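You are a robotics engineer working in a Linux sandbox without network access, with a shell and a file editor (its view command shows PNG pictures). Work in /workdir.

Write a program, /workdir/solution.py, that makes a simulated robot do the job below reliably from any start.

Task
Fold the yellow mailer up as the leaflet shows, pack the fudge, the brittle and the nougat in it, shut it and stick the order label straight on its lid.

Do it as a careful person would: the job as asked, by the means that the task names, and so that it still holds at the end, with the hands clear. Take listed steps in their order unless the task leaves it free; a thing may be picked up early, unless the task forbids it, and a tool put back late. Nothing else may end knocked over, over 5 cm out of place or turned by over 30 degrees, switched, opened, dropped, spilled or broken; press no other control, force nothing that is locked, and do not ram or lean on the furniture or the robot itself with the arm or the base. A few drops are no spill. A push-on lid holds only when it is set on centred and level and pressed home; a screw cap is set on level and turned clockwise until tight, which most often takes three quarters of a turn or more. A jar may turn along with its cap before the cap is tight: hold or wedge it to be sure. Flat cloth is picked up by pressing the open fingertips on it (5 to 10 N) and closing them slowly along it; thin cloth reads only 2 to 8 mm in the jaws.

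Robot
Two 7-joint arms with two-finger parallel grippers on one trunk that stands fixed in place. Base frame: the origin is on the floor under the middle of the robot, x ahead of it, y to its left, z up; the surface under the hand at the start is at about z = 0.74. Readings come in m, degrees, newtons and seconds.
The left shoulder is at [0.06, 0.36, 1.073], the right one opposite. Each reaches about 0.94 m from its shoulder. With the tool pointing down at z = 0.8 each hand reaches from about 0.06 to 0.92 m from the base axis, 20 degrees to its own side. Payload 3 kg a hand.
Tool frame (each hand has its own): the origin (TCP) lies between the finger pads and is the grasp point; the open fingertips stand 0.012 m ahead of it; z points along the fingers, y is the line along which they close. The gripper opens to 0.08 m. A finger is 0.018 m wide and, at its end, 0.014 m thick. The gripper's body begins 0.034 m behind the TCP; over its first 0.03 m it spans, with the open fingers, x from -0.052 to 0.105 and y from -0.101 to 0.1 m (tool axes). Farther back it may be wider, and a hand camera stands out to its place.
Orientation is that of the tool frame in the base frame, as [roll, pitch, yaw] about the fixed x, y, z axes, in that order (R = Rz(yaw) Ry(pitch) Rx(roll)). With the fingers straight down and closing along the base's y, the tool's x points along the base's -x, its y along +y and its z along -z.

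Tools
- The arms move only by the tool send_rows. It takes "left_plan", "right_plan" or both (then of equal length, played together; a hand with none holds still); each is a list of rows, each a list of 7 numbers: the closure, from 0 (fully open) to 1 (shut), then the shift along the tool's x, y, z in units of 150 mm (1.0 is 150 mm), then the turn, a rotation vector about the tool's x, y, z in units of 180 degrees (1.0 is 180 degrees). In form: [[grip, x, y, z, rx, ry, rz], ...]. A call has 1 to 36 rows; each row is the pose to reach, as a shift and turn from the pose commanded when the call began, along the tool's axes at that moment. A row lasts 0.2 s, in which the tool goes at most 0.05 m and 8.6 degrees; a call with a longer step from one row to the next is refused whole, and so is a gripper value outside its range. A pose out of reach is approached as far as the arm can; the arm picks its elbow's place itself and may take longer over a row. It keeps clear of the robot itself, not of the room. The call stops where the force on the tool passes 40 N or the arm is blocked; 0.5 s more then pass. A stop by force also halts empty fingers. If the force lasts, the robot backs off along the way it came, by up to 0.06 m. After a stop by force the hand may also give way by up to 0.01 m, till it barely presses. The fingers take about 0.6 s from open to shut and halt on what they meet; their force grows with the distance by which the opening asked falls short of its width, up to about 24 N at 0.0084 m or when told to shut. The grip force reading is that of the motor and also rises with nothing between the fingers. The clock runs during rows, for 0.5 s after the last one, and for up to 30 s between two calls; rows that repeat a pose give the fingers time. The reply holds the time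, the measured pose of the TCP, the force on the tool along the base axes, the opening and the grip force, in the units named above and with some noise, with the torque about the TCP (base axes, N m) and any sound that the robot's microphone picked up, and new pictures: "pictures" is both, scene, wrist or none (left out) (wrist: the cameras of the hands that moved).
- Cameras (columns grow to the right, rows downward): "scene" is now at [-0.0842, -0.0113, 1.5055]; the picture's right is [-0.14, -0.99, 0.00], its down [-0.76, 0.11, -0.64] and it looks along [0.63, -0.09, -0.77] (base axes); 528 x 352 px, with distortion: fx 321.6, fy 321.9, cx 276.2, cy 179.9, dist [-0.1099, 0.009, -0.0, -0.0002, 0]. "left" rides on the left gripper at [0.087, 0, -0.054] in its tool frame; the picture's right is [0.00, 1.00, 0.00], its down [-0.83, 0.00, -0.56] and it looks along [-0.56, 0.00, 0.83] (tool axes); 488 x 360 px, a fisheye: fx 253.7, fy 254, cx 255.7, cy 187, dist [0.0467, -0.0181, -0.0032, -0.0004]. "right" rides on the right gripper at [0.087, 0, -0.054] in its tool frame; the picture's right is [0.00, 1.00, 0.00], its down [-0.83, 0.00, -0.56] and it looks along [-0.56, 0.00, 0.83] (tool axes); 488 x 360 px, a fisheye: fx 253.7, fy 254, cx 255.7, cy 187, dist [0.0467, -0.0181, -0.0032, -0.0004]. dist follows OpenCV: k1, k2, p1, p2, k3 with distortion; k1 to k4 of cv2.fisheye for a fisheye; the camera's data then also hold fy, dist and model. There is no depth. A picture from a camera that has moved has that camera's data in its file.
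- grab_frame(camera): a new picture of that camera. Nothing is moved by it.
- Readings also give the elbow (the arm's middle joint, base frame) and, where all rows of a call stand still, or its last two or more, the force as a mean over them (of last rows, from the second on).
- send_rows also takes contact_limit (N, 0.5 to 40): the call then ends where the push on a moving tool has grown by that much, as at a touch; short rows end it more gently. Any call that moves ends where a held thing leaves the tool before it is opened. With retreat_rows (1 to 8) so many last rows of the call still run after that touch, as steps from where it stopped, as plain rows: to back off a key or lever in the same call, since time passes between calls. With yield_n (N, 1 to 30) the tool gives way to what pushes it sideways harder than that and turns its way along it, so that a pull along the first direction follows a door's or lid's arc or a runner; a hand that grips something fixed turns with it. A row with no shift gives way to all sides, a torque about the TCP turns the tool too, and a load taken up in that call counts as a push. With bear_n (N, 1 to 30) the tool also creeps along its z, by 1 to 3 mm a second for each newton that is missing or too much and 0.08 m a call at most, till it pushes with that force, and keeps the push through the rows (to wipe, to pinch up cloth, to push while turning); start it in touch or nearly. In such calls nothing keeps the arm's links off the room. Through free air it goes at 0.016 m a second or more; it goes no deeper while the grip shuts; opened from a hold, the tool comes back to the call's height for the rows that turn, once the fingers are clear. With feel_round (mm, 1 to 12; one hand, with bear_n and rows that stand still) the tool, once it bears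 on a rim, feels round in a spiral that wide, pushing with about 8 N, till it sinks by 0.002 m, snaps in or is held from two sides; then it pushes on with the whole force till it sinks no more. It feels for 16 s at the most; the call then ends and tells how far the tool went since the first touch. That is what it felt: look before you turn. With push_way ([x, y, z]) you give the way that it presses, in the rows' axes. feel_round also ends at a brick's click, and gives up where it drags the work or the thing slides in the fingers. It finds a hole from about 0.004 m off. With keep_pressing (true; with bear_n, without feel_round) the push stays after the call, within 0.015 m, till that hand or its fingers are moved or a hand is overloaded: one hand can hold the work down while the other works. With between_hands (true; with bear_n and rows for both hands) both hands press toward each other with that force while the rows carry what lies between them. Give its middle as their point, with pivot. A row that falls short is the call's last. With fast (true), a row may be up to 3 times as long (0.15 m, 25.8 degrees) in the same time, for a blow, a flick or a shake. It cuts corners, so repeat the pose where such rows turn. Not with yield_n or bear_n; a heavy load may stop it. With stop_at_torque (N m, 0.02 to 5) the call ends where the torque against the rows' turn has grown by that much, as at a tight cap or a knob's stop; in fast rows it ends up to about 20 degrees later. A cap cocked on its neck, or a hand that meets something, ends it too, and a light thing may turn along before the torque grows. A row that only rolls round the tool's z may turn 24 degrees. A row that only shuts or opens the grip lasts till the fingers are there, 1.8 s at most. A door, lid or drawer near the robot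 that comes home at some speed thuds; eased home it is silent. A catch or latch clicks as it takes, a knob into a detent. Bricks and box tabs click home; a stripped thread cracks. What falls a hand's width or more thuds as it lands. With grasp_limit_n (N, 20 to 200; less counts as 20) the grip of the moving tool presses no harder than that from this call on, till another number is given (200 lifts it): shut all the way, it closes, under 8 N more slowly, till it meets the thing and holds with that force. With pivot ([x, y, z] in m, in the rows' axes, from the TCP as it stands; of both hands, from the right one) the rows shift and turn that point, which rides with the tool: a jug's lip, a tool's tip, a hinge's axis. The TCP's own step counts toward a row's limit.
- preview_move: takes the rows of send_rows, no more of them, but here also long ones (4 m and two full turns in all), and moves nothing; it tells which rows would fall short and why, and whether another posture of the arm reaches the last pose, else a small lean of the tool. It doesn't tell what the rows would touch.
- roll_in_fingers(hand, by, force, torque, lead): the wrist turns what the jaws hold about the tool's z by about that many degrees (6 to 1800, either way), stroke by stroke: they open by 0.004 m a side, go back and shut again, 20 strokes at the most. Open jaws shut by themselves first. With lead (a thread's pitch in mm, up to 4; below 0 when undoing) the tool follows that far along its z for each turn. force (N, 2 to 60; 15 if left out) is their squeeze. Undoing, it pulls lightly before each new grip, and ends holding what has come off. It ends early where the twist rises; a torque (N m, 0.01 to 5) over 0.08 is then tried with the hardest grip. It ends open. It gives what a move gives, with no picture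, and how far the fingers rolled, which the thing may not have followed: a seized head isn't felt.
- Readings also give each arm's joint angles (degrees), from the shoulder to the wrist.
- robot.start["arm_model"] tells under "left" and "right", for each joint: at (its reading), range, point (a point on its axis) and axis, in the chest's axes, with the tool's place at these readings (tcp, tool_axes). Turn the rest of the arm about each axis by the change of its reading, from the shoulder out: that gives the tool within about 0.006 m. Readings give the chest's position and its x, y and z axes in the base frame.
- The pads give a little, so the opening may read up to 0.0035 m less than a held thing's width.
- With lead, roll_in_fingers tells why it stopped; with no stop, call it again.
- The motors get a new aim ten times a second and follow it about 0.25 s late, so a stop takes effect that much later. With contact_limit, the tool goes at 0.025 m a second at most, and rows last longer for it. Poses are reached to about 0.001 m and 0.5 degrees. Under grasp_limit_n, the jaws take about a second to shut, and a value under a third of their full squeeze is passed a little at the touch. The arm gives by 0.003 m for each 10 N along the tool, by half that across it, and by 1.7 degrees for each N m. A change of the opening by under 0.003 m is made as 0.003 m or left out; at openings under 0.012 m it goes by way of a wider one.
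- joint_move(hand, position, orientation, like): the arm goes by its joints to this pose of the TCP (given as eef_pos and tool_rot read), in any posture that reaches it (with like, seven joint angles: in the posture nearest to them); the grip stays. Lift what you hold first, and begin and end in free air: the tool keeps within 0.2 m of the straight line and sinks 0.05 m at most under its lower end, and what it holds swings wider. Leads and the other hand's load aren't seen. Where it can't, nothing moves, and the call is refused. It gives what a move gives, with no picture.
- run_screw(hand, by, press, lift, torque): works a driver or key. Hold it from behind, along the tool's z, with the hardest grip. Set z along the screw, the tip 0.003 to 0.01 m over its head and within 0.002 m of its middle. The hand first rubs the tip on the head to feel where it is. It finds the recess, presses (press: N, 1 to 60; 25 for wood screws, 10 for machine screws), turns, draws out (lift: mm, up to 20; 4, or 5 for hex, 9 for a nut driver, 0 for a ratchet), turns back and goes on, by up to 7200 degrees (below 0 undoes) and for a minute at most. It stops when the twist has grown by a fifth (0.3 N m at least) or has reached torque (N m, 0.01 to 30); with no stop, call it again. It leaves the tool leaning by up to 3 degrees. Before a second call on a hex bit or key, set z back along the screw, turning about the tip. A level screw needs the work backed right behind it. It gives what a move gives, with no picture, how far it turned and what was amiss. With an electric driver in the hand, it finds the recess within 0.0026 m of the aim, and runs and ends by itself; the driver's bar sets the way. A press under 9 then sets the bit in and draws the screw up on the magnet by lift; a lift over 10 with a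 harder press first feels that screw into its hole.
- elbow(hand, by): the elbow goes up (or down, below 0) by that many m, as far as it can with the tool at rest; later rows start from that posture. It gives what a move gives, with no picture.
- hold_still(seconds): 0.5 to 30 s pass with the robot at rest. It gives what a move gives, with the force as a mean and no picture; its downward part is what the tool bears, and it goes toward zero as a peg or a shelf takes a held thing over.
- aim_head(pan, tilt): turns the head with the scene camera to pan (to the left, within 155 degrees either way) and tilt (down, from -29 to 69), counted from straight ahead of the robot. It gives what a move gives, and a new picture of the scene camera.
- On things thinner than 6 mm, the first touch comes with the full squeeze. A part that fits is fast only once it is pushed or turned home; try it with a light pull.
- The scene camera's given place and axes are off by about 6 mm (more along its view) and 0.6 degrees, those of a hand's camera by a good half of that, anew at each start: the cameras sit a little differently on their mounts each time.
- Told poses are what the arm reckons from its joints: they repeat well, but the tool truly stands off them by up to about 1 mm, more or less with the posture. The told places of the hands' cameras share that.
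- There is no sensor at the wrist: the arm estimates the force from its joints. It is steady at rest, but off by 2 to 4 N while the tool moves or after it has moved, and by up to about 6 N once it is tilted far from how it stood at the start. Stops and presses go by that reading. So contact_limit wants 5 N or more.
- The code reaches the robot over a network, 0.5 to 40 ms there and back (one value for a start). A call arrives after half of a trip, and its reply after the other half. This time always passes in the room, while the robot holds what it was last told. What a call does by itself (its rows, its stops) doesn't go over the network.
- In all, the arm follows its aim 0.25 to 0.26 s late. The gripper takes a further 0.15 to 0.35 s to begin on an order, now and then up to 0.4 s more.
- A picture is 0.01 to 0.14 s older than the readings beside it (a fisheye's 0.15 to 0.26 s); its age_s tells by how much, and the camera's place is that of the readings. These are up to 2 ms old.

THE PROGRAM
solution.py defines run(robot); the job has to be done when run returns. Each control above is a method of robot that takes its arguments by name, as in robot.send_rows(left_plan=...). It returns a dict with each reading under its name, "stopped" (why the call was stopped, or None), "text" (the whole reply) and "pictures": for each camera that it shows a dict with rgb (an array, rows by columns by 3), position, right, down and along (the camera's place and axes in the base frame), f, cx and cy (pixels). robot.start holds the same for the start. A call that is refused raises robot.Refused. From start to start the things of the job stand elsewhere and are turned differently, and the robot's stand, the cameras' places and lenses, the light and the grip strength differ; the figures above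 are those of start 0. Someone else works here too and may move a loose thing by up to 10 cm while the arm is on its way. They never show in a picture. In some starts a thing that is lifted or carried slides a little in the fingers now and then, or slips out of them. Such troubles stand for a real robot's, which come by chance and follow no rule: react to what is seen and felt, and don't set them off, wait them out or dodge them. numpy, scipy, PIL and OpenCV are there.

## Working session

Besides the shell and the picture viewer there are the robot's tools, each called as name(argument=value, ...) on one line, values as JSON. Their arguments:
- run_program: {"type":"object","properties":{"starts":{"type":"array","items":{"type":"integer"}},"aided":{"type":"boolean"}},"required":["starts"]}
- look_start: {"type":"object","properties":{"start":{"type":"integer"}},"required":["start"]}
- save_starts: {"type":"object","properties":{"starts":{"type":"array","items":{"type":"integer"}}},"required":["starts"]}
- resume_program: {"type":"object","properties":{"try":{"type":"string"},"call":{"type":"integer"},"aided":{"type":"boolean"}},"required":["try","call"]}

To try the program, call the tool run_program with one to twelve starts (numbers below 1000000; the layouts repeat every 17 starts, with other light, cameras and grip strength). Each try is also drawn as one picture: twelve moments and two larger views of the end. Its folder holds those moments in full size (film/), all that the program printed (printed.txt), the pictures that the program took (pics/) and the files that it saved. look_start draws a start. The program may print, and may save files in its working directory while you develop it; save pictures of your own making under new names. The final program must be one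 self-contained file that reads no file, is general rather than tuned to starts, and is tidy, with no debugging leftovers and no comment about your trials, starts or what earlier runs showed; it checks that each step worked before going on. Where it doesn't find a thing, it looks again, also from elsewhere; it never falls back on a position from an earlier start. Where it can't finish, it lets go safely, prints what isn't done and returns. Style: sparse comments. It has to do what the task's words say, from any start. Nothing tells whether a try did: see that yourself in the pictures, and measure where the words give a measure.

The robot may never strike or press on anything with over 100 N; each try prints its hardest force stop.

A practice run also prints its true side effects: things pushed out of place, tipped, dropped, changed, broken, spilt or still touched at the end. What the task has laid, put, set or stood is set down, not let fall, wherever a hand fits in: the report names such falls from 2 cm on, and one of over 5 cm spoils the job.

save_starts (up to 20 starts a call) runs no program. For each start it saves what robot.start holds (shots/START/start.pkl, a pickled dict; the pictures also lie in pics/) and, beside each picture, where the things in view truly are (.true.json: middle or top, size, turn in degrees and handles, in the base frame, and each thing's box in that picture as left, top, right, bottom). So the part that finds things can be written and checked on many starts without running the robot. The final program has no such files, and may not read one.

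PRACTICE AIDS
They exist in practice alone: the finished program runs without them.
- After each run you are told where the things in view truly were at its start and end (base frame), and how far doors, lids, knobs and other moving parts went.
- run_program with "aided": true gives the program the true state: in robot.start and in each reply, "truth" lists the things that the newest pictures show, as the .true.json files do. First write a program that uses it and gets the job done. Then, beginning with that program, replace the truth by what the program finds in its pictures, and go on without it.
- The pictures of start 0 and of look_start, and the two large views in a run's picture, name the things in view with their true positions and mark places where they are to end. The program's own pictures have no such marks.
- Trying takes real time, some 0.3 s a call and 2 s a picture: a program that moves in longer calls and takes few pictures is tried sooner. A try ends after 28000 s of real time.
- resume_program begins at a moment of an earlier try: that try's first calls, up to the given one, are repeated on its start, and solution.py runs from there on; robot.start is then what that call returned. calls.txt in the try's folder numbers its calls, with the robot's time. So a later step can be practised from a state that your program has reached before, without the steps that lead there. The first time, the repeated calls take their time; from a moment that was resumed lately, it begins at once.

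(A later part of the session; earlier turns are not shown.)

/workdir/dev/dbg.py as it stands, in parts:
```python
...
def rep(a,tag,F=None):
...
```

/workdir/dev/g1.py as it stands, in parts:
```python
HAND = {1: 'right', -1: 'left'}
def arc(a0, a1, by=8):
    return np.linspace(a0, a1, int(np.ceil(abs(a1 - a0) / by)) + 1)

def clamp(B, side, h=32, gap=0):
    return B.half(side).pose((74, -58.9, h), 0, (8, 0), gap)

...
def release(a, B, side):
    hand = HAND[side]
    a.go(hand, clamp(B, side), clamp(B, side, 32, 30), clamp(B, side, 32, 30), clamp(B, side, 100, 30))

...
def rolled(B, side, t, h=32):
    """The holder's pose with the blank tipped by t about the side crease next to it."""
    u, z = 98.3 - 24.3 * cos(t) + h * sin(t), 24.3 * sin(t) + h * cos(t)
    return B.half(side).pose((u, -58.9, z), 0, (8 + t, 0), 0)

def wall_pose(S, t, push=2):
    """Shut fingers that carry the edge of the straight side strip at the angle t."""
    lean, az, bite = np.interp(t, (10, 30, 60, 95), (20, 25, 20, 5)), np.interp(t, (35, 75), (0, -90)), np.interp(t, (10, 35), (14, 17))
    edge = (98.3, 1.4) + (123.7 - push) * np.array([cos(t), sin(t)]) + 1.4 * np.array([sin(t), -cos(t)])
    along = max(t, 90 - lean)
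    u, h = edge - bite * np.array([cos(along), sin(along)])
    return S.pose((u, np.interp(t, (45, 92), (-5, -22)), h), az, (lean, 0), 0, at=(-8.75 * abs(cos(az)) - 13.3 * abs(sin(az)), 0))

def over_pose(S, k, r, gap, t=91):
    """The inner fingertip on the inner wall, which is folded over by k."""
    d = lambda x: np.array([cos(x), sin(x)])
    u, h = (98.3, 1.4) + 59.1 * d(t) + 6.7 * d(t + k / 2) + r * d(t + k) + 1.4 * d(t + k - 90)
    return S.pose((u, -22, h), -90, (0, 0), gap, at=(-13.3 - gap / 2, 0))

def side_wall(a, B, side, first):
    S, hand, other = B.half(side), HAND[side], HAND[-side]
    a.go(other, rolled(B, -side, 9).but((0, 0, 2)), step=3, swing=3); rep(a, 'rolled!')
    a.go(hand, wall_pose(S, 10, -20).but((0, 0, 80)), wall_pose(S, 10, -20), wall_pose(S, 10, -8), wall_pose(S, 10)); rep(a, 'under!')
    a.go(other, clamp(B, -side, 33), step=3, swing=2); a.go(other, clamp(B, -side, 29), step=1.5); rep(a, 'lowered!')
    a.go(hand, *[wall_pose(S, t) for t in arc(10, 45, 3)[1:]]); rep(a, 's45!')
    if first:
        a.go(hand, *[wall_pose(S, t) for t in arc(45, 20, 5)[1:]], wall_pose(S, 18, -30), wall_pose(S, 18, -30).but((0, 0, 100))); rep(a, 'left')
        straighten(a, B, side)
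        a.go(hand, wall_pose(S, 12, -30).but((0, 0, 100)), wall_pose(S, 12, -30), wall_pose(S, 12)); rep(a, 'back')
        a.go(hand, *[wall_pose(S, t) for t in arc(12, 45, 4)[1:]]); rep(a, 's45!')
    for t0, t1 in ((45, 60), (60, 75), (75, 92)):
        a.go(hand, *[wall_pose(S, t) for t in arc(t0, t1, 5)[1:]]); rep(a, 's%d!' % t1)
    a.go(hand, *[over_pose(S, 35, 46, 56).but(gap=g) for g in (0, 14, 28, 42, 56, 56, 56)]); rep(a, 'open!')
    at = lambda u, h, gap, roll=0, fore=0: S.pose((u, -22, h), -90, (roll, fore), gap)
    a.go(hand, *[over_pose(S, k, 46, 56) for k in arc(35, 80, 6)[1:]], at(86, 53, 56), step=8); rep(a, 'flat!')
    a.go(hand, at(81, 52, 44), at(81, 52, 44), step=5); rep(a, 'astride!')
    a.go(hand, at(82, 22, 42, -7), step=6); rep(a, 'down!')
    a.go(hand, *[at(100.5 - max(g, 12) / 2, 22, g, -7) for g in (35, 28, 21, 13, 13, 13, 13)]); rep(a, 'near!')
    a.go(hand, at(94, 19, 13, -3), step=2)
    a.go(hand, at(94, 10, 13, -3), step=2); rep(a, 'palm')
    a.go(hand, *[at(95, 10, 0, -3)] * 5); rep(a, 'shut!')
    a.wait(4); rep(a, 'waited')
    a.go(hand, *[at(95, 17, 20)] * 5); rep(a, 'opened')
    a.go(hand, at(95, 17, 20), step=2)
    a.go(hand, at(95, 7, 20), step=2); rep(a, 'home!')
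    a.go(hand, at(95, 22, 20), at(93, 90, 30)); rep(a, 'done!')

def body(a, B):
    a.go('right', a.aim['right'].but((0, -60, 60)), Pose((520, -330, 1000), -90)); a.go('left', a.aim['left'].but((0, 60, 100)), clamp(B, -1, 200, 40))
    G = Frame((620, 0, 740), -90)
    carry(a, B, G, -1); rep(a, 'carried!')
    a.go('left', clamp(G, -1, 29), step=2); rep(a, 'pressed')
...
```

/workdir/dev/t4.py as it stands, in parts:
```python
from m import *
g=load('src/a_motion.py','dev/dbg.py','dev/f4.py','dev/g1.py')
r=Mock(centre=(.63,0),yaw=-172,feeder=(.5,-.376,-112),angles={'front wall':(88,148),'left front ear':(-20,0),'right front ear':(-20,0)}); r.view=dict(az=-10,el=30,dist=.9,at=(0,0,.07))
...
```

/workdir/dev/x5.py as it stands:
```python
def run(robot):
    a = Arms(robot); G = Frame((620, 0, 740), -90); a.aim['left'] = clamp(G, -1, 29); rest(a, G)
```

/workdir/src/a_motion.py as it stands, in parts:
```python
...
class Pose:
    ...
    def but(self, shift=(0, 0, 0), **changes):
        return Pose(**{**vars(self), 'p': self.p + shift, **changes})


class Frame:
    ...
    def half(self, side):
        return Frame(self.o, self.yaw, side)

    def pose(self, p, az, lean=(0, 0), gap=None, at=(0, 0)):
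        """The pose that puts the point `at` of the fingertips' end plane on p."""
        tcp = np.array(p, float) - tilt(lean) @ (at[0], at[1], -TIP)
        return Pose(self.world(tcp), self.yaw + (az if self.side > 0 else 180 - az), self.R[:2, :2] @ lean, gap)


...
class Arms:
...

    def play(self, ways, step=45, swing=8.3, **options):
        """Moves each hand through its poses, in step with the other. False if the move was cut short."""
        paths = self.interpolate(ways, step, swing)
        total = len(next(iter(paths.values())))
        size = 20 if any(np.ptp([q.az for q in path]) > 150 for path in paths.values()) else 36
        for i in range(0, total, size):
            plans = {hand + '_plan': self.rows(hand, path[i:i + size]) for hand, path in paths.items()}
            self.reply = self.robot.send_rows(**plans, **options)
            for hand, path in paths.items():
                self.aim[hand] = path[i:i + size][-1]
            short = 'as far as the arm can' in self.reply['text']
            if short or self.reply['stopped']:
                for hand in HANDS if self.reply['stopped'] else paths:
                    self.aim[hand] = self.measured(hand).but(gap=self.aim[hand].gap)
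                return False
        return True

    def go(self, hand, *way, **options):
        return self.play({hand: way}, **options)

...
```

```bash
cd /workdir; sed -n 41,70p runs/045_start9/log.txt | sed -E 's/ g[0-9.]+\/[0-9]+//g' | cut -c1-200; sed -n 60,75p runs/045_start9/calls.txt; sed -n '/^def side_wall/,/^def body/p' runs/041_start9/solution.py; sed -E 's/ g([0-9.]+)\/[0-9]+/ g\1/g' runs/041_start9/log.txt | cut -c1-220 | tail -14
```

```text
be! 149.8 rbe=-20 lfe=-26 fw=90 rlw=-1.3 bw=85 [622,-1,741 y-90.0 t0]  L[-76.6,-59.5,44.6] F[-1.7,1.7,7.1] R[122.1,56.2,32.4] F[-0.5,-0.1,-1.0]  
be0! 152.4 lfe=-26 rbe=1.7 fw=90 rlw=-1.3 rfe=-26 [621,-1,742 y-90.0 t0]  bw~93 L[-76.5,-58.6,44.6] F[-1.6,1.9,7.1] R[153.6,23.5,37.6] F[1.0,1.1,0.0]  
be45! 154.5 rbe=47 lfe=-26 rfe=-26 fw=92 rlw=-1.3 [621,-1,743 y-90.0 t2]  bw~98 L[-76.5,-58.7,44.6] F[-1.1,1.6,6.0] R[121.4,-4.0,47.0] F[1.2,2.5,-1.5]  
be90! 157.1 rbe=94 lfe=-26 fw=90 rfe=-26 low=0.5 rlw=-1.3 bw=82 [622,-1,742 y-90.0 t0]  L[-76.6,-59.7,44.6] F[-1.1,0.9,6.4] R[80.0,6.1,53.9] F[0.5,0.8,-0.6]  
be135! 160.7 rbe=128 lfe=-26 bw=78 fw=90 low=0.5 rlw=-1.3 l=8 rfe=-26 [622,-1,742 y-90.0 t0]  L[-76.5,-59.7,44.5] F[-1.1,1.1,6.1] R[57.7,19.2,52.8] F[0.7,-0.3,0.4]  
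be off! 166.9 lfe=-26 fw=90 rbe=72 rlw=-1.3 low=0.5 rfe=-26 [621,-1,742 y-90.0 t0]  bw~82 L[-76.5,-58.7,44.5] F[-1.8,0.5,6.5] R[105.4,-10.9,101.3] F[-0.5,2.5,0.4]  
fe! 169.8 lfe=-26 rfe=-26 fw=90 low=0.5 lbe=-20 bw=78 [621,-1,741 y-90.0 t0]  L[-76.4,-58.9,44.5] F[-1.3,0.4,7.8] R[103.1,-135.9,49.1] F[-0.9,0.1,1.1]  
fe90! 173.1 lfe=-26 rfe=90 fw=90 low=0.5 rbe=72 [623,0,742 y-89.0 t0]  L[-76.6,-59.2,44.5] F[-0.3,1.8,6.4] R[104.4,-78.3,49.5] F[2.1,-1.1,-0.6]  
fe145! 174.8 rfe=147 lfe=-26 fw=90 low=0.5 rbe=72 lbe=-20 [622,-1,742 y-90.0 t0]  L[-76.8,-59.8,44.4] F[-1.5,0.7,6.8] R[76.5,-78.6,49.0] F[2.7,1.0,-0.6]  
fe off! 180.6 lfe=-26 fw=90 low=0.5 rfe=83 lbe=-20 bw=78 [622,-1,742 y-90.0 t0]  L[-76.6,-59.7,44.4] F[-0.9,1.2,6.2] R[119.4,-85.9,109.9] F[0.1,0.7,0.2]  
rolled! 182.1 lfe=-26 rfe=83 fw=91 low=7 lwt=1.5 rbe=72 liw=1.1 [620,0,761 y-90.0 t9]  L[-82.7,-58.5,50.2] F[-0.2,2.1,0.9] R[120.1,-83.9,109.4] F[0.0,0.4,0.9]  
under! 184.2 lfe=-26 fw=91 low=6 lwt=1.5 liw=1.2 lbe=-18 rfe=83 [621,1,761 y-90.0 t9]  L[-82.1,-59.2,50.2] F[-1.0,3.0,0.3] R[226.9,-6.1,16.2] F[0.2,1.7,-0.5]  
lowered! 186.8 riw=4.2 lfe=-26 rwt=4.8 fw=90 low=0.9 row=9 lwt=1.3 rfe=83 rbe=72 liw=1.2 [621,-1,742 y-90.0 t0]  L[-76.8,-59.3,44.7] F[-2.8,0.5,8.3] R[225.2,-6.4,16.3] F[1.3,0.7,-1.0]  
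s45! 189.7 riw=11 lfe=-26 rwt=12 fw=90 low=0.9 row=33 rfe=84 lwt=1.3 rbe=72 rlw=-1.3 [623,0,742 y-89.0 t0]  bw~82 L[-76.9,-59.5,44.7] F[-2.6,1.4,6.9] R[195.9,-11.5,77.1] F[2.0,-0.2,-0.2]  
s60! 191.4 riw=9 lfe=-26 rwt=10 fw=90 low=0.9 row=50 rfe=86 rbe=76 lwt=1.3 rlw=-1.3 [623,1,742 y-89.0 t0]  bw~80 L[-76.1,-59.3,44.7] F[-3.4,1.7,7.6] R[174.3,-16.6,96.5] F[1.2,1.5,0.1]  
s75! 193.1 riw=7 lfe=-26 rwt=8 fw=90 low=0.9 row=68 rfe=88 rlw=-1.3 rbe=83 lwt=1.3 [623,0,742 y-89.0 t0]  bw~80 L[-77.0,-59.3,44.6] F[-2.4,2.9,5.8] R[143.0,-21.8,111.3] F[0.1,0.1,0.3]  
s92! 194.4 riw=6 lfe=-26 rwt=7 fw=90 row=87 low=0.9 rfe=89 rlw=-1.3 rbe=89 lwt=1.3 [621,-1,742 y-90.0 t0]  bw~81 L[-77.0,-58.7,44.6] F[-3.1,2.1,5.6] R[110.6,-22.9,117.2] F[3.1,1.9,0.0]  
open! 197.3 lfe=-26 riw=14 rwt=22 fw=90 rfe=90 row=90 low=0.8 rlw=-1.3 rbe=91 lwt=1.3 [622,0,742 y-90.0 t0]  bw~81 L[-76.2,-59.6,44.7] F[-4.0,2.0,6.2] R[111.4,-24.4,116.6] F[1.8,1.1,1.0]  
flat! 200.0 rwt=65 riw=41 rfe=90 row=90 lfe=-26 rbe=97 fw=90 low=0.8 lwt=1.3 rlw=-1.3 [622,0,741 y-90.0 t0]  bw~82 L[-76.1,-59.7,44.6] F[-3.5,1.6,6.7] R[85.7,-24.1,67.0] F[1.2,-1.0,4.0]  
astride! 201.1 rwt=66 riw=44 rfe=89 row=88 lfe=-26 rbe=92 fw=90 low=0.8 lwt=1.3 rlw=-1.3 [622,0,742 y-90.0 t0]  bw~82 L[-76.0,-59.7,44.6] F[-3.5,2.4,6.1] R[80.8,-24.3,64.9] F[0.5,0.9,1.9]  
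down! 202.8 rfe=90 riw=88 row=89 rwt=57 lfe=-26 rbe=90 fw=90 low=0.8 lwt=1.3 bw=79 [622,0,741 y-90.0 t0]  L[-75.9,-59.7,44.6] F[-2.7,2.3,6.0] R[80.6,-24.1,34.5] F[-0.4,-1.0,1.2]  
shut! 205.9 rfe=90 riw=121 row=90 rwt=57 lfe=-26 rbe=90 fw=90 low=0.8 lwt=1.3 rlw=-1.3 [622,-1,742 y-90.0 t0]  bw~85 L[-76.6,-59.9,44.5] F[-1.9,1.3,6.0] R[93.9,-24.4,34.5] F[4.8,0.8,2.3]  
roll 207.3 rfe=90 riw=122 row=90 rwt=57 lfe=-26 rbe=90 fw=90 low=0.8 lwt=1.3 rlw=-1.3 [621,-1,741 y-90.0 t0]  bw~85 L[-76.7,-58.9,44.5] F[-2.2,0.5,6.0] R[94.6,-23.7,34.5] F[-2.2,0.5,-0.2]  
press 209.7 rfe=90 riw=119 row=90 rwt=60 lfe=-26 rbe=90 fw=90 low=0.8 lwt=1.3 rlw=-1.3 [622,0,741 y-90.0 t0]  bw~86 L[-75.8,-59.8,44.5] F[-1.2,1.9,4.4] R[95.0,-23.5,33.8] F[8.5,-6.2,23.1]  
waited 213.2 rfe=90 riw=119 row=90 rwt=61 lfe=-26 rbe=90 fw=90 low=0.8 lwt=1.3 rlw=-1.3 [622,0,741 y-90.0 t0]  bw~86 L[-75.9,-59.8,44.4] F[-2.5,1.7,5.6] R[95.0,-23.3,33.6] F[7.5,-4.7,21.6]  
opened 214.7 rfe=90 row=90 riw=115 rwt=56 lfe=-26 rbe=90 fw=90 low=0.8 lwt=1.3 rlw=-1.3 [622,-1,742 y-90.0 t0]  bw~86 L[-76.3,-60.0,44.2] F[-1.3,1.1,5.9] R[94.4,-23.9,32.1] F[0.5,-0.2,0.0]  
home! 217.1 rfe=90 row=90 riw=106 rwt=65 lfe=-26 rbe=90 fw=90 low=0.8 lwt=1.3 rlw=-1.3 [622,-1,741 y-90.0 t0]  bw~86 L[-76.3,-60.1,44.2] F[-0.6,2.0,5.1] R[93.3,-23.4,30.2] F[1.7,-6.1,18.4]  
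done! 218.2 riw=70 lfe=-26 rwt=34 rfe=87 fw=90 row=51 low=0.8 rbe=81 rlw=-1.3 lwt=1.3 [621,-2,742 y-90.0 t0]  bw~86 L[-76.8,-59.1,44.2] F[0.4,1.9,5.4] R[91.3,-23.5,102.0] F[0.8,0.7,0.5]  
60 160.7 s send_rows
61 164.2 s hold_still
62 166.9 s send_rows
63 169.8 s send_rows
64 173.1 s send_rows
65 174.8 s send_rows
66 178.3 s hold_still
67 180.6 s send_rows
68 182.1 s send_rows
69 184.2 s send_rows
70 185.7 s send_rows
71 186.8 s send_rows
72 189.7 s send_rows
73 191.4 s send_rows
74 193.1 s send_rows
75 194.4 s send_rows
def side_wall(a, B, side):
    S, hand, other = B.half(side), HAND[side], HAND[-side]
    a.go(other, rolled(B, -side, 9).but((0, 0, 2)), step=3, swing=3); rep(a, 'rolled!')
    a.go(hand, wall_pose(S, 10, -20).but((0, 0, 80)), wall_pose(S, 10, -20), wall_pose(S, 10, -8), wall_pose(S, 10)); rep(a, 'under!')
    a.go(other, clamp(B, -side), clamp(B, -side, 29), step=3, swing=2); rep(a, 'lowered!')
    a.go(hand, *[wall_pose(S, t) for t in arc(10, 45, 3)[1:]]); rep(a, 's45!')
    for t0, t1 in ((45, 60), (60, 75), (75, 92)):
        a.go(hand, *[wall_pose(S, t) for t in arc(t0, t1, 5)[1:]]); rep(a, 's%d!' % t1)
    a.go(hand, *[over_pose(S, 35, 46, 56).but(gap=g) for g in (0, 14, 28, 42, 56, 56, 56)]); rep(a, 'open!')
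    at = lambda u, h, gap: S.pose((u, -22, h), -90, (0, -5 * (h < 53)), gap)
    a.go(hand, *[over_pose(S, k, 46, 56) for k in arc(35, 80, 6)[1:]], at(86, 53, 56), step=8); rep(a, 'flat!')
    a.go(hand, at(81, 52, 44), at(81, 52, 44), step=5); rep(a, 'astride!')
    release(a, B, -side); rep(a, 'released')
    push = lambda v, h: S.pose((-60, v, h), 180, (0, 0), 60, at=(0, 30))
    a.go(other, clamp(B, -side, 200, 60).but(S.R @ (-70, -30, 0)), push(0, 260).but(S.R @ (-50, 0, 0)), push(150, 260), push(150, 200)); a.go(other, push(100, 203), push(30, 205), step=12); rep(a, 'upright!')
    a.go(hand, at(80, 22, 42), step=6); rep(a, 'down!')
    a.go(hand, *[at(95 - g * 15 / 42, 22, g) for g in (35, 28, 21, 14, 7, 0, 0, 0, 0)]); rep(a, 'shut!')
    for h in (20, 18):
        a.go(hand, at(95, h, 0)); rep(a, 'press')
    a.go(hand, at(95, 22, 0), at(92, 22, 14), at(90, 22, 24), at(90, 22, 24), at(90, 22, 24)); rep(a, 'opened')
    a.go(hand, at(85, 22, 50), at(85, 22, 50), at(85, 22, 50)); rep(a, 'opened')
    a.play({hand: [at(85, 90, 50)], other: [push(60, 205), push(60, 260), push(-60, 260).but(S.R @ (-100, 0, 0))]}); rep(a, 'done!')

def body(a, B):
shut! 177.2 rfe=90 riw=110 row=90 rwt=70 lfe=-34 fw=90 low=0.8 lwt=1.3 liw=1.1 [621,0,742 y-90.0 t0]  L[-76.7,-59.5,43.3] F[-5.8,1.1,6.4] g2.9 R[94.3,-22.6,35.4] F[9.8,1.1,4.7] g10.5  
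roll-4 178.3 rfe=90 riw=113 row=90 rwt=67 lfe=-34 fw=90 low=0.8 lwt=1.3 liw=1.1 [621,0,742 y-90.0 t0]  L[-76.7,-59.5,43.3] F[-6.4,0.5,6.9] g2.9 R[94.5,-22.7,35.6] F[6.2,2.0,3.5] g9.7  
roll-1 179.4 rfe=90 riw=117 row=90 rwt=63 lfe=-34 fw=90 low=0.8 lwt=1.3 liw=1.1 [621,0,742 y-90.0 t0]  L[-76.7,-59.5,43.3] F[-6.0,0.7,6.7] g2.9 R[94.6,-22.8,35.8] F[4.1,1.3,1.9] g9.0  
roll2 180.5 rfe=90 riw=118 row=90 rwt=61 lfe=-34 fw=90 low=0.8 lwt=1.3 liw=1.1 [621,0,742 y-90.0 t0]  L[-76.3,-59.5,43.3] F[-5.0,0.9,6.6] g2.9 R[94.7,-23.3,35.7] F[0.7,1.9,1.2] g9.0  
roll5 181.6 rfe=90 riw=119 row=90 rwt=60 lfe=-34 fw=90 low=0.8 lwt=1.3 liw=1.1 [621,-1,741 y-90.0 t0]  L[-76.9,-59.5,43.3] F[-2.3,1.9,6.2] g2.9 R[94.5,-23.2,35.7] F[0.4,-1.6,3.0] g9.9  
roll0 182.7 rfe=90 riw=113 row=90 rwt=67 lfe=-34 fw=90 low=0.8 lwt=1.3 liw=1.1 [621,-1,742 y-90.0 t0]  L[-76.8,-59.5,43.3] F[-3.4,1.9,5.7] g2.9 R[94.5,-23.1,35.4] F[2.0,0.6,6.7] g9.2  
waited 185.2 rfe=90 riw=113 row=90 rwt=67 lfe=-34 fw=90 low=0.8 lwt=1.3 liw=1.1 [621,-1,741 y-90.0 t0]  L[-76.8,-59.5,43.2] F[-2.9,1.9,5.8] g2.9 R[94.6,-23.1,35.3] F[2.2,0.4,6.8] g9.2  
h18 186.1 rfe=90 riw=112 row=90 rwt=67 lfe=-34 fw=90 low=0.8 lwt=1.3 liw=1.1 [621,-1,741 y-90.0 t0]  L[-76.8,-59.5,43.2] F[-3.0,2.5,6.4] g2.9 R[94.5,-23.1,35.3] F[2.9,-3.4,15.0] g9.2  
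h15 187.1 rfe=90 riw=112 row=90 rwt=68 lfe=-34 fw=90 low=0.8 lwt=1.3 liw=1.1 [621,-1,741 y-90.0 t0]  L[-76.7,-59.5,43.2] F[-2.8,3.0,5.5] g2.9 R[94.4,-23.0,35.2] F[4.0,-5.4,19.6] g9.2  
h12 188.0 rfe=90 riw=108 row=90 rwt=72 lfe=-34 fw=90 low=0.8 lwt=1.3 liw=1.1 [621,-1,741 y-90.0 t0]  L[-76.7,-59.6,43.2] F[-2.2,2.9,5.5] g2.9 R[94.7,-23.2,34.8] F[5.0,-7.9,24.7] g9.2  
opened 190.7 rfe=90 riw=106 row=90 rwt=74 lfe=-34 fw=90 low=0.8 lwt=1.3 liw=1.1 [621,-1,742 y-90.0 t0]  L[-76.0,-59.6,43.3] F[-1.9,1.4,6.9] g2.9 R[95.2,-23.6,34.7] F[-0.5,1.9,0.1] g20.4  
h10 191.4 rfe=90 riw=94 row=90 rwt=87 lfe=-34 fw=90 low=0.8 lwt=1.3 liw=1.1 [621,-1,741 y-90.0 t0]  L[-76.0,-59.6,43.2] F[-1.4,2.6,5.6] g2.9 R[93.0,-22.6,28.1] F[1.9,-2.7,12.5] g20.4  heard: click, click 
h8 192.1 rfe=90 riw=91 row=90 rwt=89 lfe=-34 fw=90 low=0.8 lwt=1.3 liw=1.1 [621,-1,741 y-90.0 t0]  L[-75.9,-59.6,43.2] F[-0.8,2.9,5.2] g2.9 R[92.8,-22.6,27.8] F[3.1,-4.3,18.2] g20.4  
up 193.8 lfe=-34 rwt=88 rfe=90 riw=91 row=90 fw=90 low=0.8 lwt=1.3 liw=1.1 [621,-2,741 y-90.0 t0]  L[-76.8,-59.6,43.2] F[-1.4,1.8,5.3] g2.9 R[86.7,-24.2,102.1] F[1.4,1.2,-1.0] g50.4  
```

```bash
cd /workdir; python - <<'E'
s=open('dev/g1.py').read()
i=s.index('def side_wall'); j=s.index('def body')
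new='''def side_wall(a, B, side, first):
    S, hand, other = B.half(side), HAND[side], HAND[-side]
    a.go(other, rolled(B, -side, 9).but((0, 0, 2)), step=3, swing=3); rep(a, 'rolled!')
    a.go(hand, wall_pose(S, 10, -20).but((0, 0, 80)), wall_pose(S, 10, -20), wall_pose(S, 10, -8), wall_pose(S, 10)); rep(a, 'under!')
    a.go(other, clamp(B, -side, 33), step=3, swing=2); a.go(other, clamp(B, -side, 29), step=1.5); rep(a, 'lowered!')
    a.go(hand, *[wall_pose(S, t) for t in arc(10, 45, 3)[1:]], *[wall_pose(S, t) for t in arc(45, 92, 5)[1:]]); rep(a, 's92!')
    a.go(hand, *[over_pose(S, 35, 46, 56).but(gap=g) for g in (0, 14, 28, 42, 56, 56, 56)]); rep(a, 'open!')
    at = lambda u, h, gap, roll=0, fore=-8: S.pose((u, -22, h), -90, (roll, fore), gap)
    a.go(hand, *[over_pose(S, k, 46, 56) for k in arc(35, 80, 6)[1:]], at(86, 53, 56), step=8); rep(a, 'flat!')
    a.go(hand, at(81, 52, 44), at(81, 52, 44), step=5); rep(a, 'astride!')
    poke = lambda v, out=0: B.half(-side).pose((122 + out, v, 130), 0, (30, 0), 0, at=(0, -13.3))
    if first:
        release(a, B, -side); rep(a, 'released')
        a.go(other, poke(-40, 70), poke(115, 70), poke(115)); rep(a, 'behind!')
        a.go(other, poke(40), poke(40), step=8); rep(a, 'poked!')
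    latch(a, B, side)
    if first: a.go(other, poke(80), poke(80, 70), poke(-40, 70)); rep(a, 'away')

def latch(a, B, side):
    S, hand = B.half(side), HAND[side]
    at = lambda u, h, gap, roll=0, fore=-8: S.pose((u, -22, h), -90, (roll, fore), gap)
    a.go(hand, at(82, 22, 42, -7), step=6); rep(a, 'down!')
    a.go(hand, *[at(100.5 - max(g, 12) / 2, 22, g, -7) for g in (35, 28, 21, 14, 14, 14, 14)]); rep(a, 'near!')
    a.go(hand, at(94, 20, 14, -3), step=2)
    a.go(hand, at(94, 12, 14, -3), step=2); rep(a, 'palm')
    a.go(hand, *[at(95, 12, 0, -3)] * 5); rep(a, 'shut!')
    a.go(hand, at(95, 9, 0, -3), step=2); rep(a, 'pressed')
    a.go(hand, *[at(95, 12, 20)] * 5); rep(a, 'opened')
    a.go(hand, at(95, 8, 20), step=2); rep(a, 'home!')
    a.go(hand, at(95, 22, 20), at(93, 90, 30)); rep(a, 'done!')

'''
open('dev/g1.py','w').write(s[:i]+new+s[j:])
s=open('src/a_motion.py').read()
print(s[s.index('    def play'):s.index('    def go')])
E
grep -h "left the tool" runs/04*/printed.txt runs/04*/log.txt | head -3 | cut -c1-400; cat src/a_motion.py dev/dbg.py dev/g1.py dev/x5.py > solution.py
```

```text
    def play(self, ways, step=45, swing=8.3, **options):
        """Moves each hand through its poses, in step with the other. False if the move was cut short."""
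        paths = self.interpolate(ways, step, swing)
        total = len(next(iter(paths.values())))
        size = 20 if any(np.ptp([q.az for q in path]) > 150 for path in paths.values()) else 36
        for i in range(0, total, size):
            plans = {hand + '_plan': self.rows(hand, path[i:i + size]) for hand, path in paths.items()}
            self.reply = self.robot.send_rows(**plans, **options)
            for hand, path in paths.items():
                self.aim[hand] = path[i:i + size][-1]
            short = 'as far as the arm can' in self.reply['text']
            if short or self.reply['stopped']:
                for hand in HANDS if self.reply['stopped'] else paths:
                    self.aim[hand] = self.measured(hand).but(gap=self.aim[hand].gap)
                return False
        return True


near! 205.0 rfe=90 riw=113 row=90 rwt=67 lfe=-25 rbe=90 fw=90 low=0.8 lwt=1.3 rlw=1.5 [623,1,742 y-89.0 t0]  bw~83 L[-76.9,-59.4,43.0] F[-0.0,3.3,1.5] g2.9/28 R[94.5,-25.8,35.4] F[0.0,0.7,2.3] g10.3/21 stopped in row 7 (right hand): the held thing left the tool; 
```

resume_program(try="045_start9", call=67, aided=true)

```text
start 9: the program ran to its end; ended at 296 s after 56 calls; force stops 2, the hardest at 40 N; side effects: none; picture: runs/047_start9/film.png
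truly, at the start (base frame, m): yellow mailer middle [0.629, -0.001, 0.741], turned -172.0 degrees; fudge middle [0.499, 0.239, 0.748], turned 129.0 degrees; yellow mailer inside top [0.629, -0.005, 0.743], turned -172.0 degrees; brittle middle [0.656, 0.316, 0.748], turned -70.0 degrees; nougat middle [0.496, 0.387, 0.748], turned 102.0 degrees; order label middle [0.46, -0.359, 0.815], turned -112.0 degrees; yellow mailer right back ear middle [0.522, -0.105, 0.741], turned to 0.0 degrees (shut 90.0, open 0.0); yellow mailer right lid wing middle [0.547, -0.192, 0.741], turned to 0.0 degrees (shut 90.0, open 0.0); yellow mailer right outer wall middle [0.502, -0.02, 0.741], turned to -0.0 degrees (shut 90.0, open 0.0); yellow mailer back wall middle [0.642, -0.089, 0.741], turned to -0.0 degrees (shut 90.0, open 0.0); yellow mailer right wall top middle [0.469, -0.025, 0.741], turned to 0.0 degrees (shut 90.0, open 0.0); yellow mailer right inner wall middle [0.437, -0.029, 0.741], turned to 0.0 degrees (shut 90.0, open 0.0); yellow mailer lid middle [0.654, -0.175, 0.741], turned to -0.0 degrees (shut 90.0, open 0.0); yellow mailer right front ear middle [0.496, 0.068, 0.741], turned to -0.0 degrees (shut 90.0, open 0.0); yellow mailer tuck flap middle [0.666, -0.257, 0.741], turned to -0.0 degrees (shut 90.0, open 0.0); yellow mailer front wall middle [0.616, 0.086, 0.741], turned to 0.0 degrees (shut 90.0, open 0.0)
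truly, at the end (base frame, m): yellow mailer middle [0.62, 0.0, 0.741], turned -88.0 degrees; fudge middle [0.499, 0.239, 0.748], turned 129.0 degrees; yellow mailer inside top [0.624, 0.0, 0.743], turned -88.0 degrees; brittle middle [0.656, 0.316, 0.748], turned -70.0 degrees; nougat middle [0.496, 0.387, 0.748], turned 102.0 degrees; order label middle [0.46, -0.36, 0.815], turned -112.0 degrees; yellow mailer right lid wing middle [0.686, -0.106, 0.859], turned to -1.2 degrees (shut 90.0, open 0.0); yellow mailer left lid wing middle [0.658, 0.094, 0.86], turned to 74.4 degrees (shut 90.0, open 0.0); yellow mailer right wall top middle [0.623, -0.095, 0.801], turned to 88.9 degrees (shut 90.0, open 0.0); yellow mailer left wall top middle [0.616, 0.095, 0.801], turned to 90.1 degrees (shut 90.0, open 0.0); yellow mailer right front ear middle [0.59, -0.096, 0.77], turned to 89.5 degrees (shut 90.0, open 0.0); yellow mailer left front ear middle [0.584, 0.094, 0.77], turned to 89.5 degrees (shut 90.0, open 0.0); yellow mailer right outer wall middle [0.623, -0.098, 0.771], turned to 89.5 degrees (shut 90.0, open 0.0); yellow mailer left outer wall middle [0.616, 0.099, 0.771], turned to 89.5 degrees (shut 90.0, open 0.0); yellow mailer right inner wall middle [0.623, -0.091, 0.772], turned to 90.4 degrees (shut 90.0, open 0.0); yellow mailer left inner wall middle [0.617, 0.092, 0.771], turned to 89.2 degrees (shut 90.0, open 0.0)
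truly, parts that move: yellow mailer right back ear turns from 90 (shut) to 0 (open) degrees: 0 at the start, -40.4 to 128 on the way, 89.5 at the end; yellow mailer right lid wing turns from 90 (shut) to 0 (open) degrees: 0 at the start, -1.3 to 0 on the way, -1.2 at the end; yellow mailer right outer wall turns from 90 (shut) to 0 (open) degrees: -0 at the start, -0 to 90.5 on the way, 89.5 at the end; yellow mailer back wall turns from 90 (shut) to 0 (open) degrees: -0 at the start, -0 to 151.1 on the way, 89 at the end; yellow mailer right wall top turns from 90 (shut) to 0 (open) degrees: 0 at the start, -0.1 to 88.9 on the way, 88.9 at the end; yellow mailer right inner wall turns from 90 (shut) to 0 (open) degrees: 0 at the start, 0 to 109.9 on the way, 90.4 at the end; yellow mailer lid turns from 90 (shut) to 0 (open) degrees: -0 at the start, -1 to 21.9 on the way, -1 at the end; yellow mailer right front ear turns from 90 (shut) to 0 (open) degrees: -0 at the start, -51.3 to 146.8 on the way, 89.5 at the end
```

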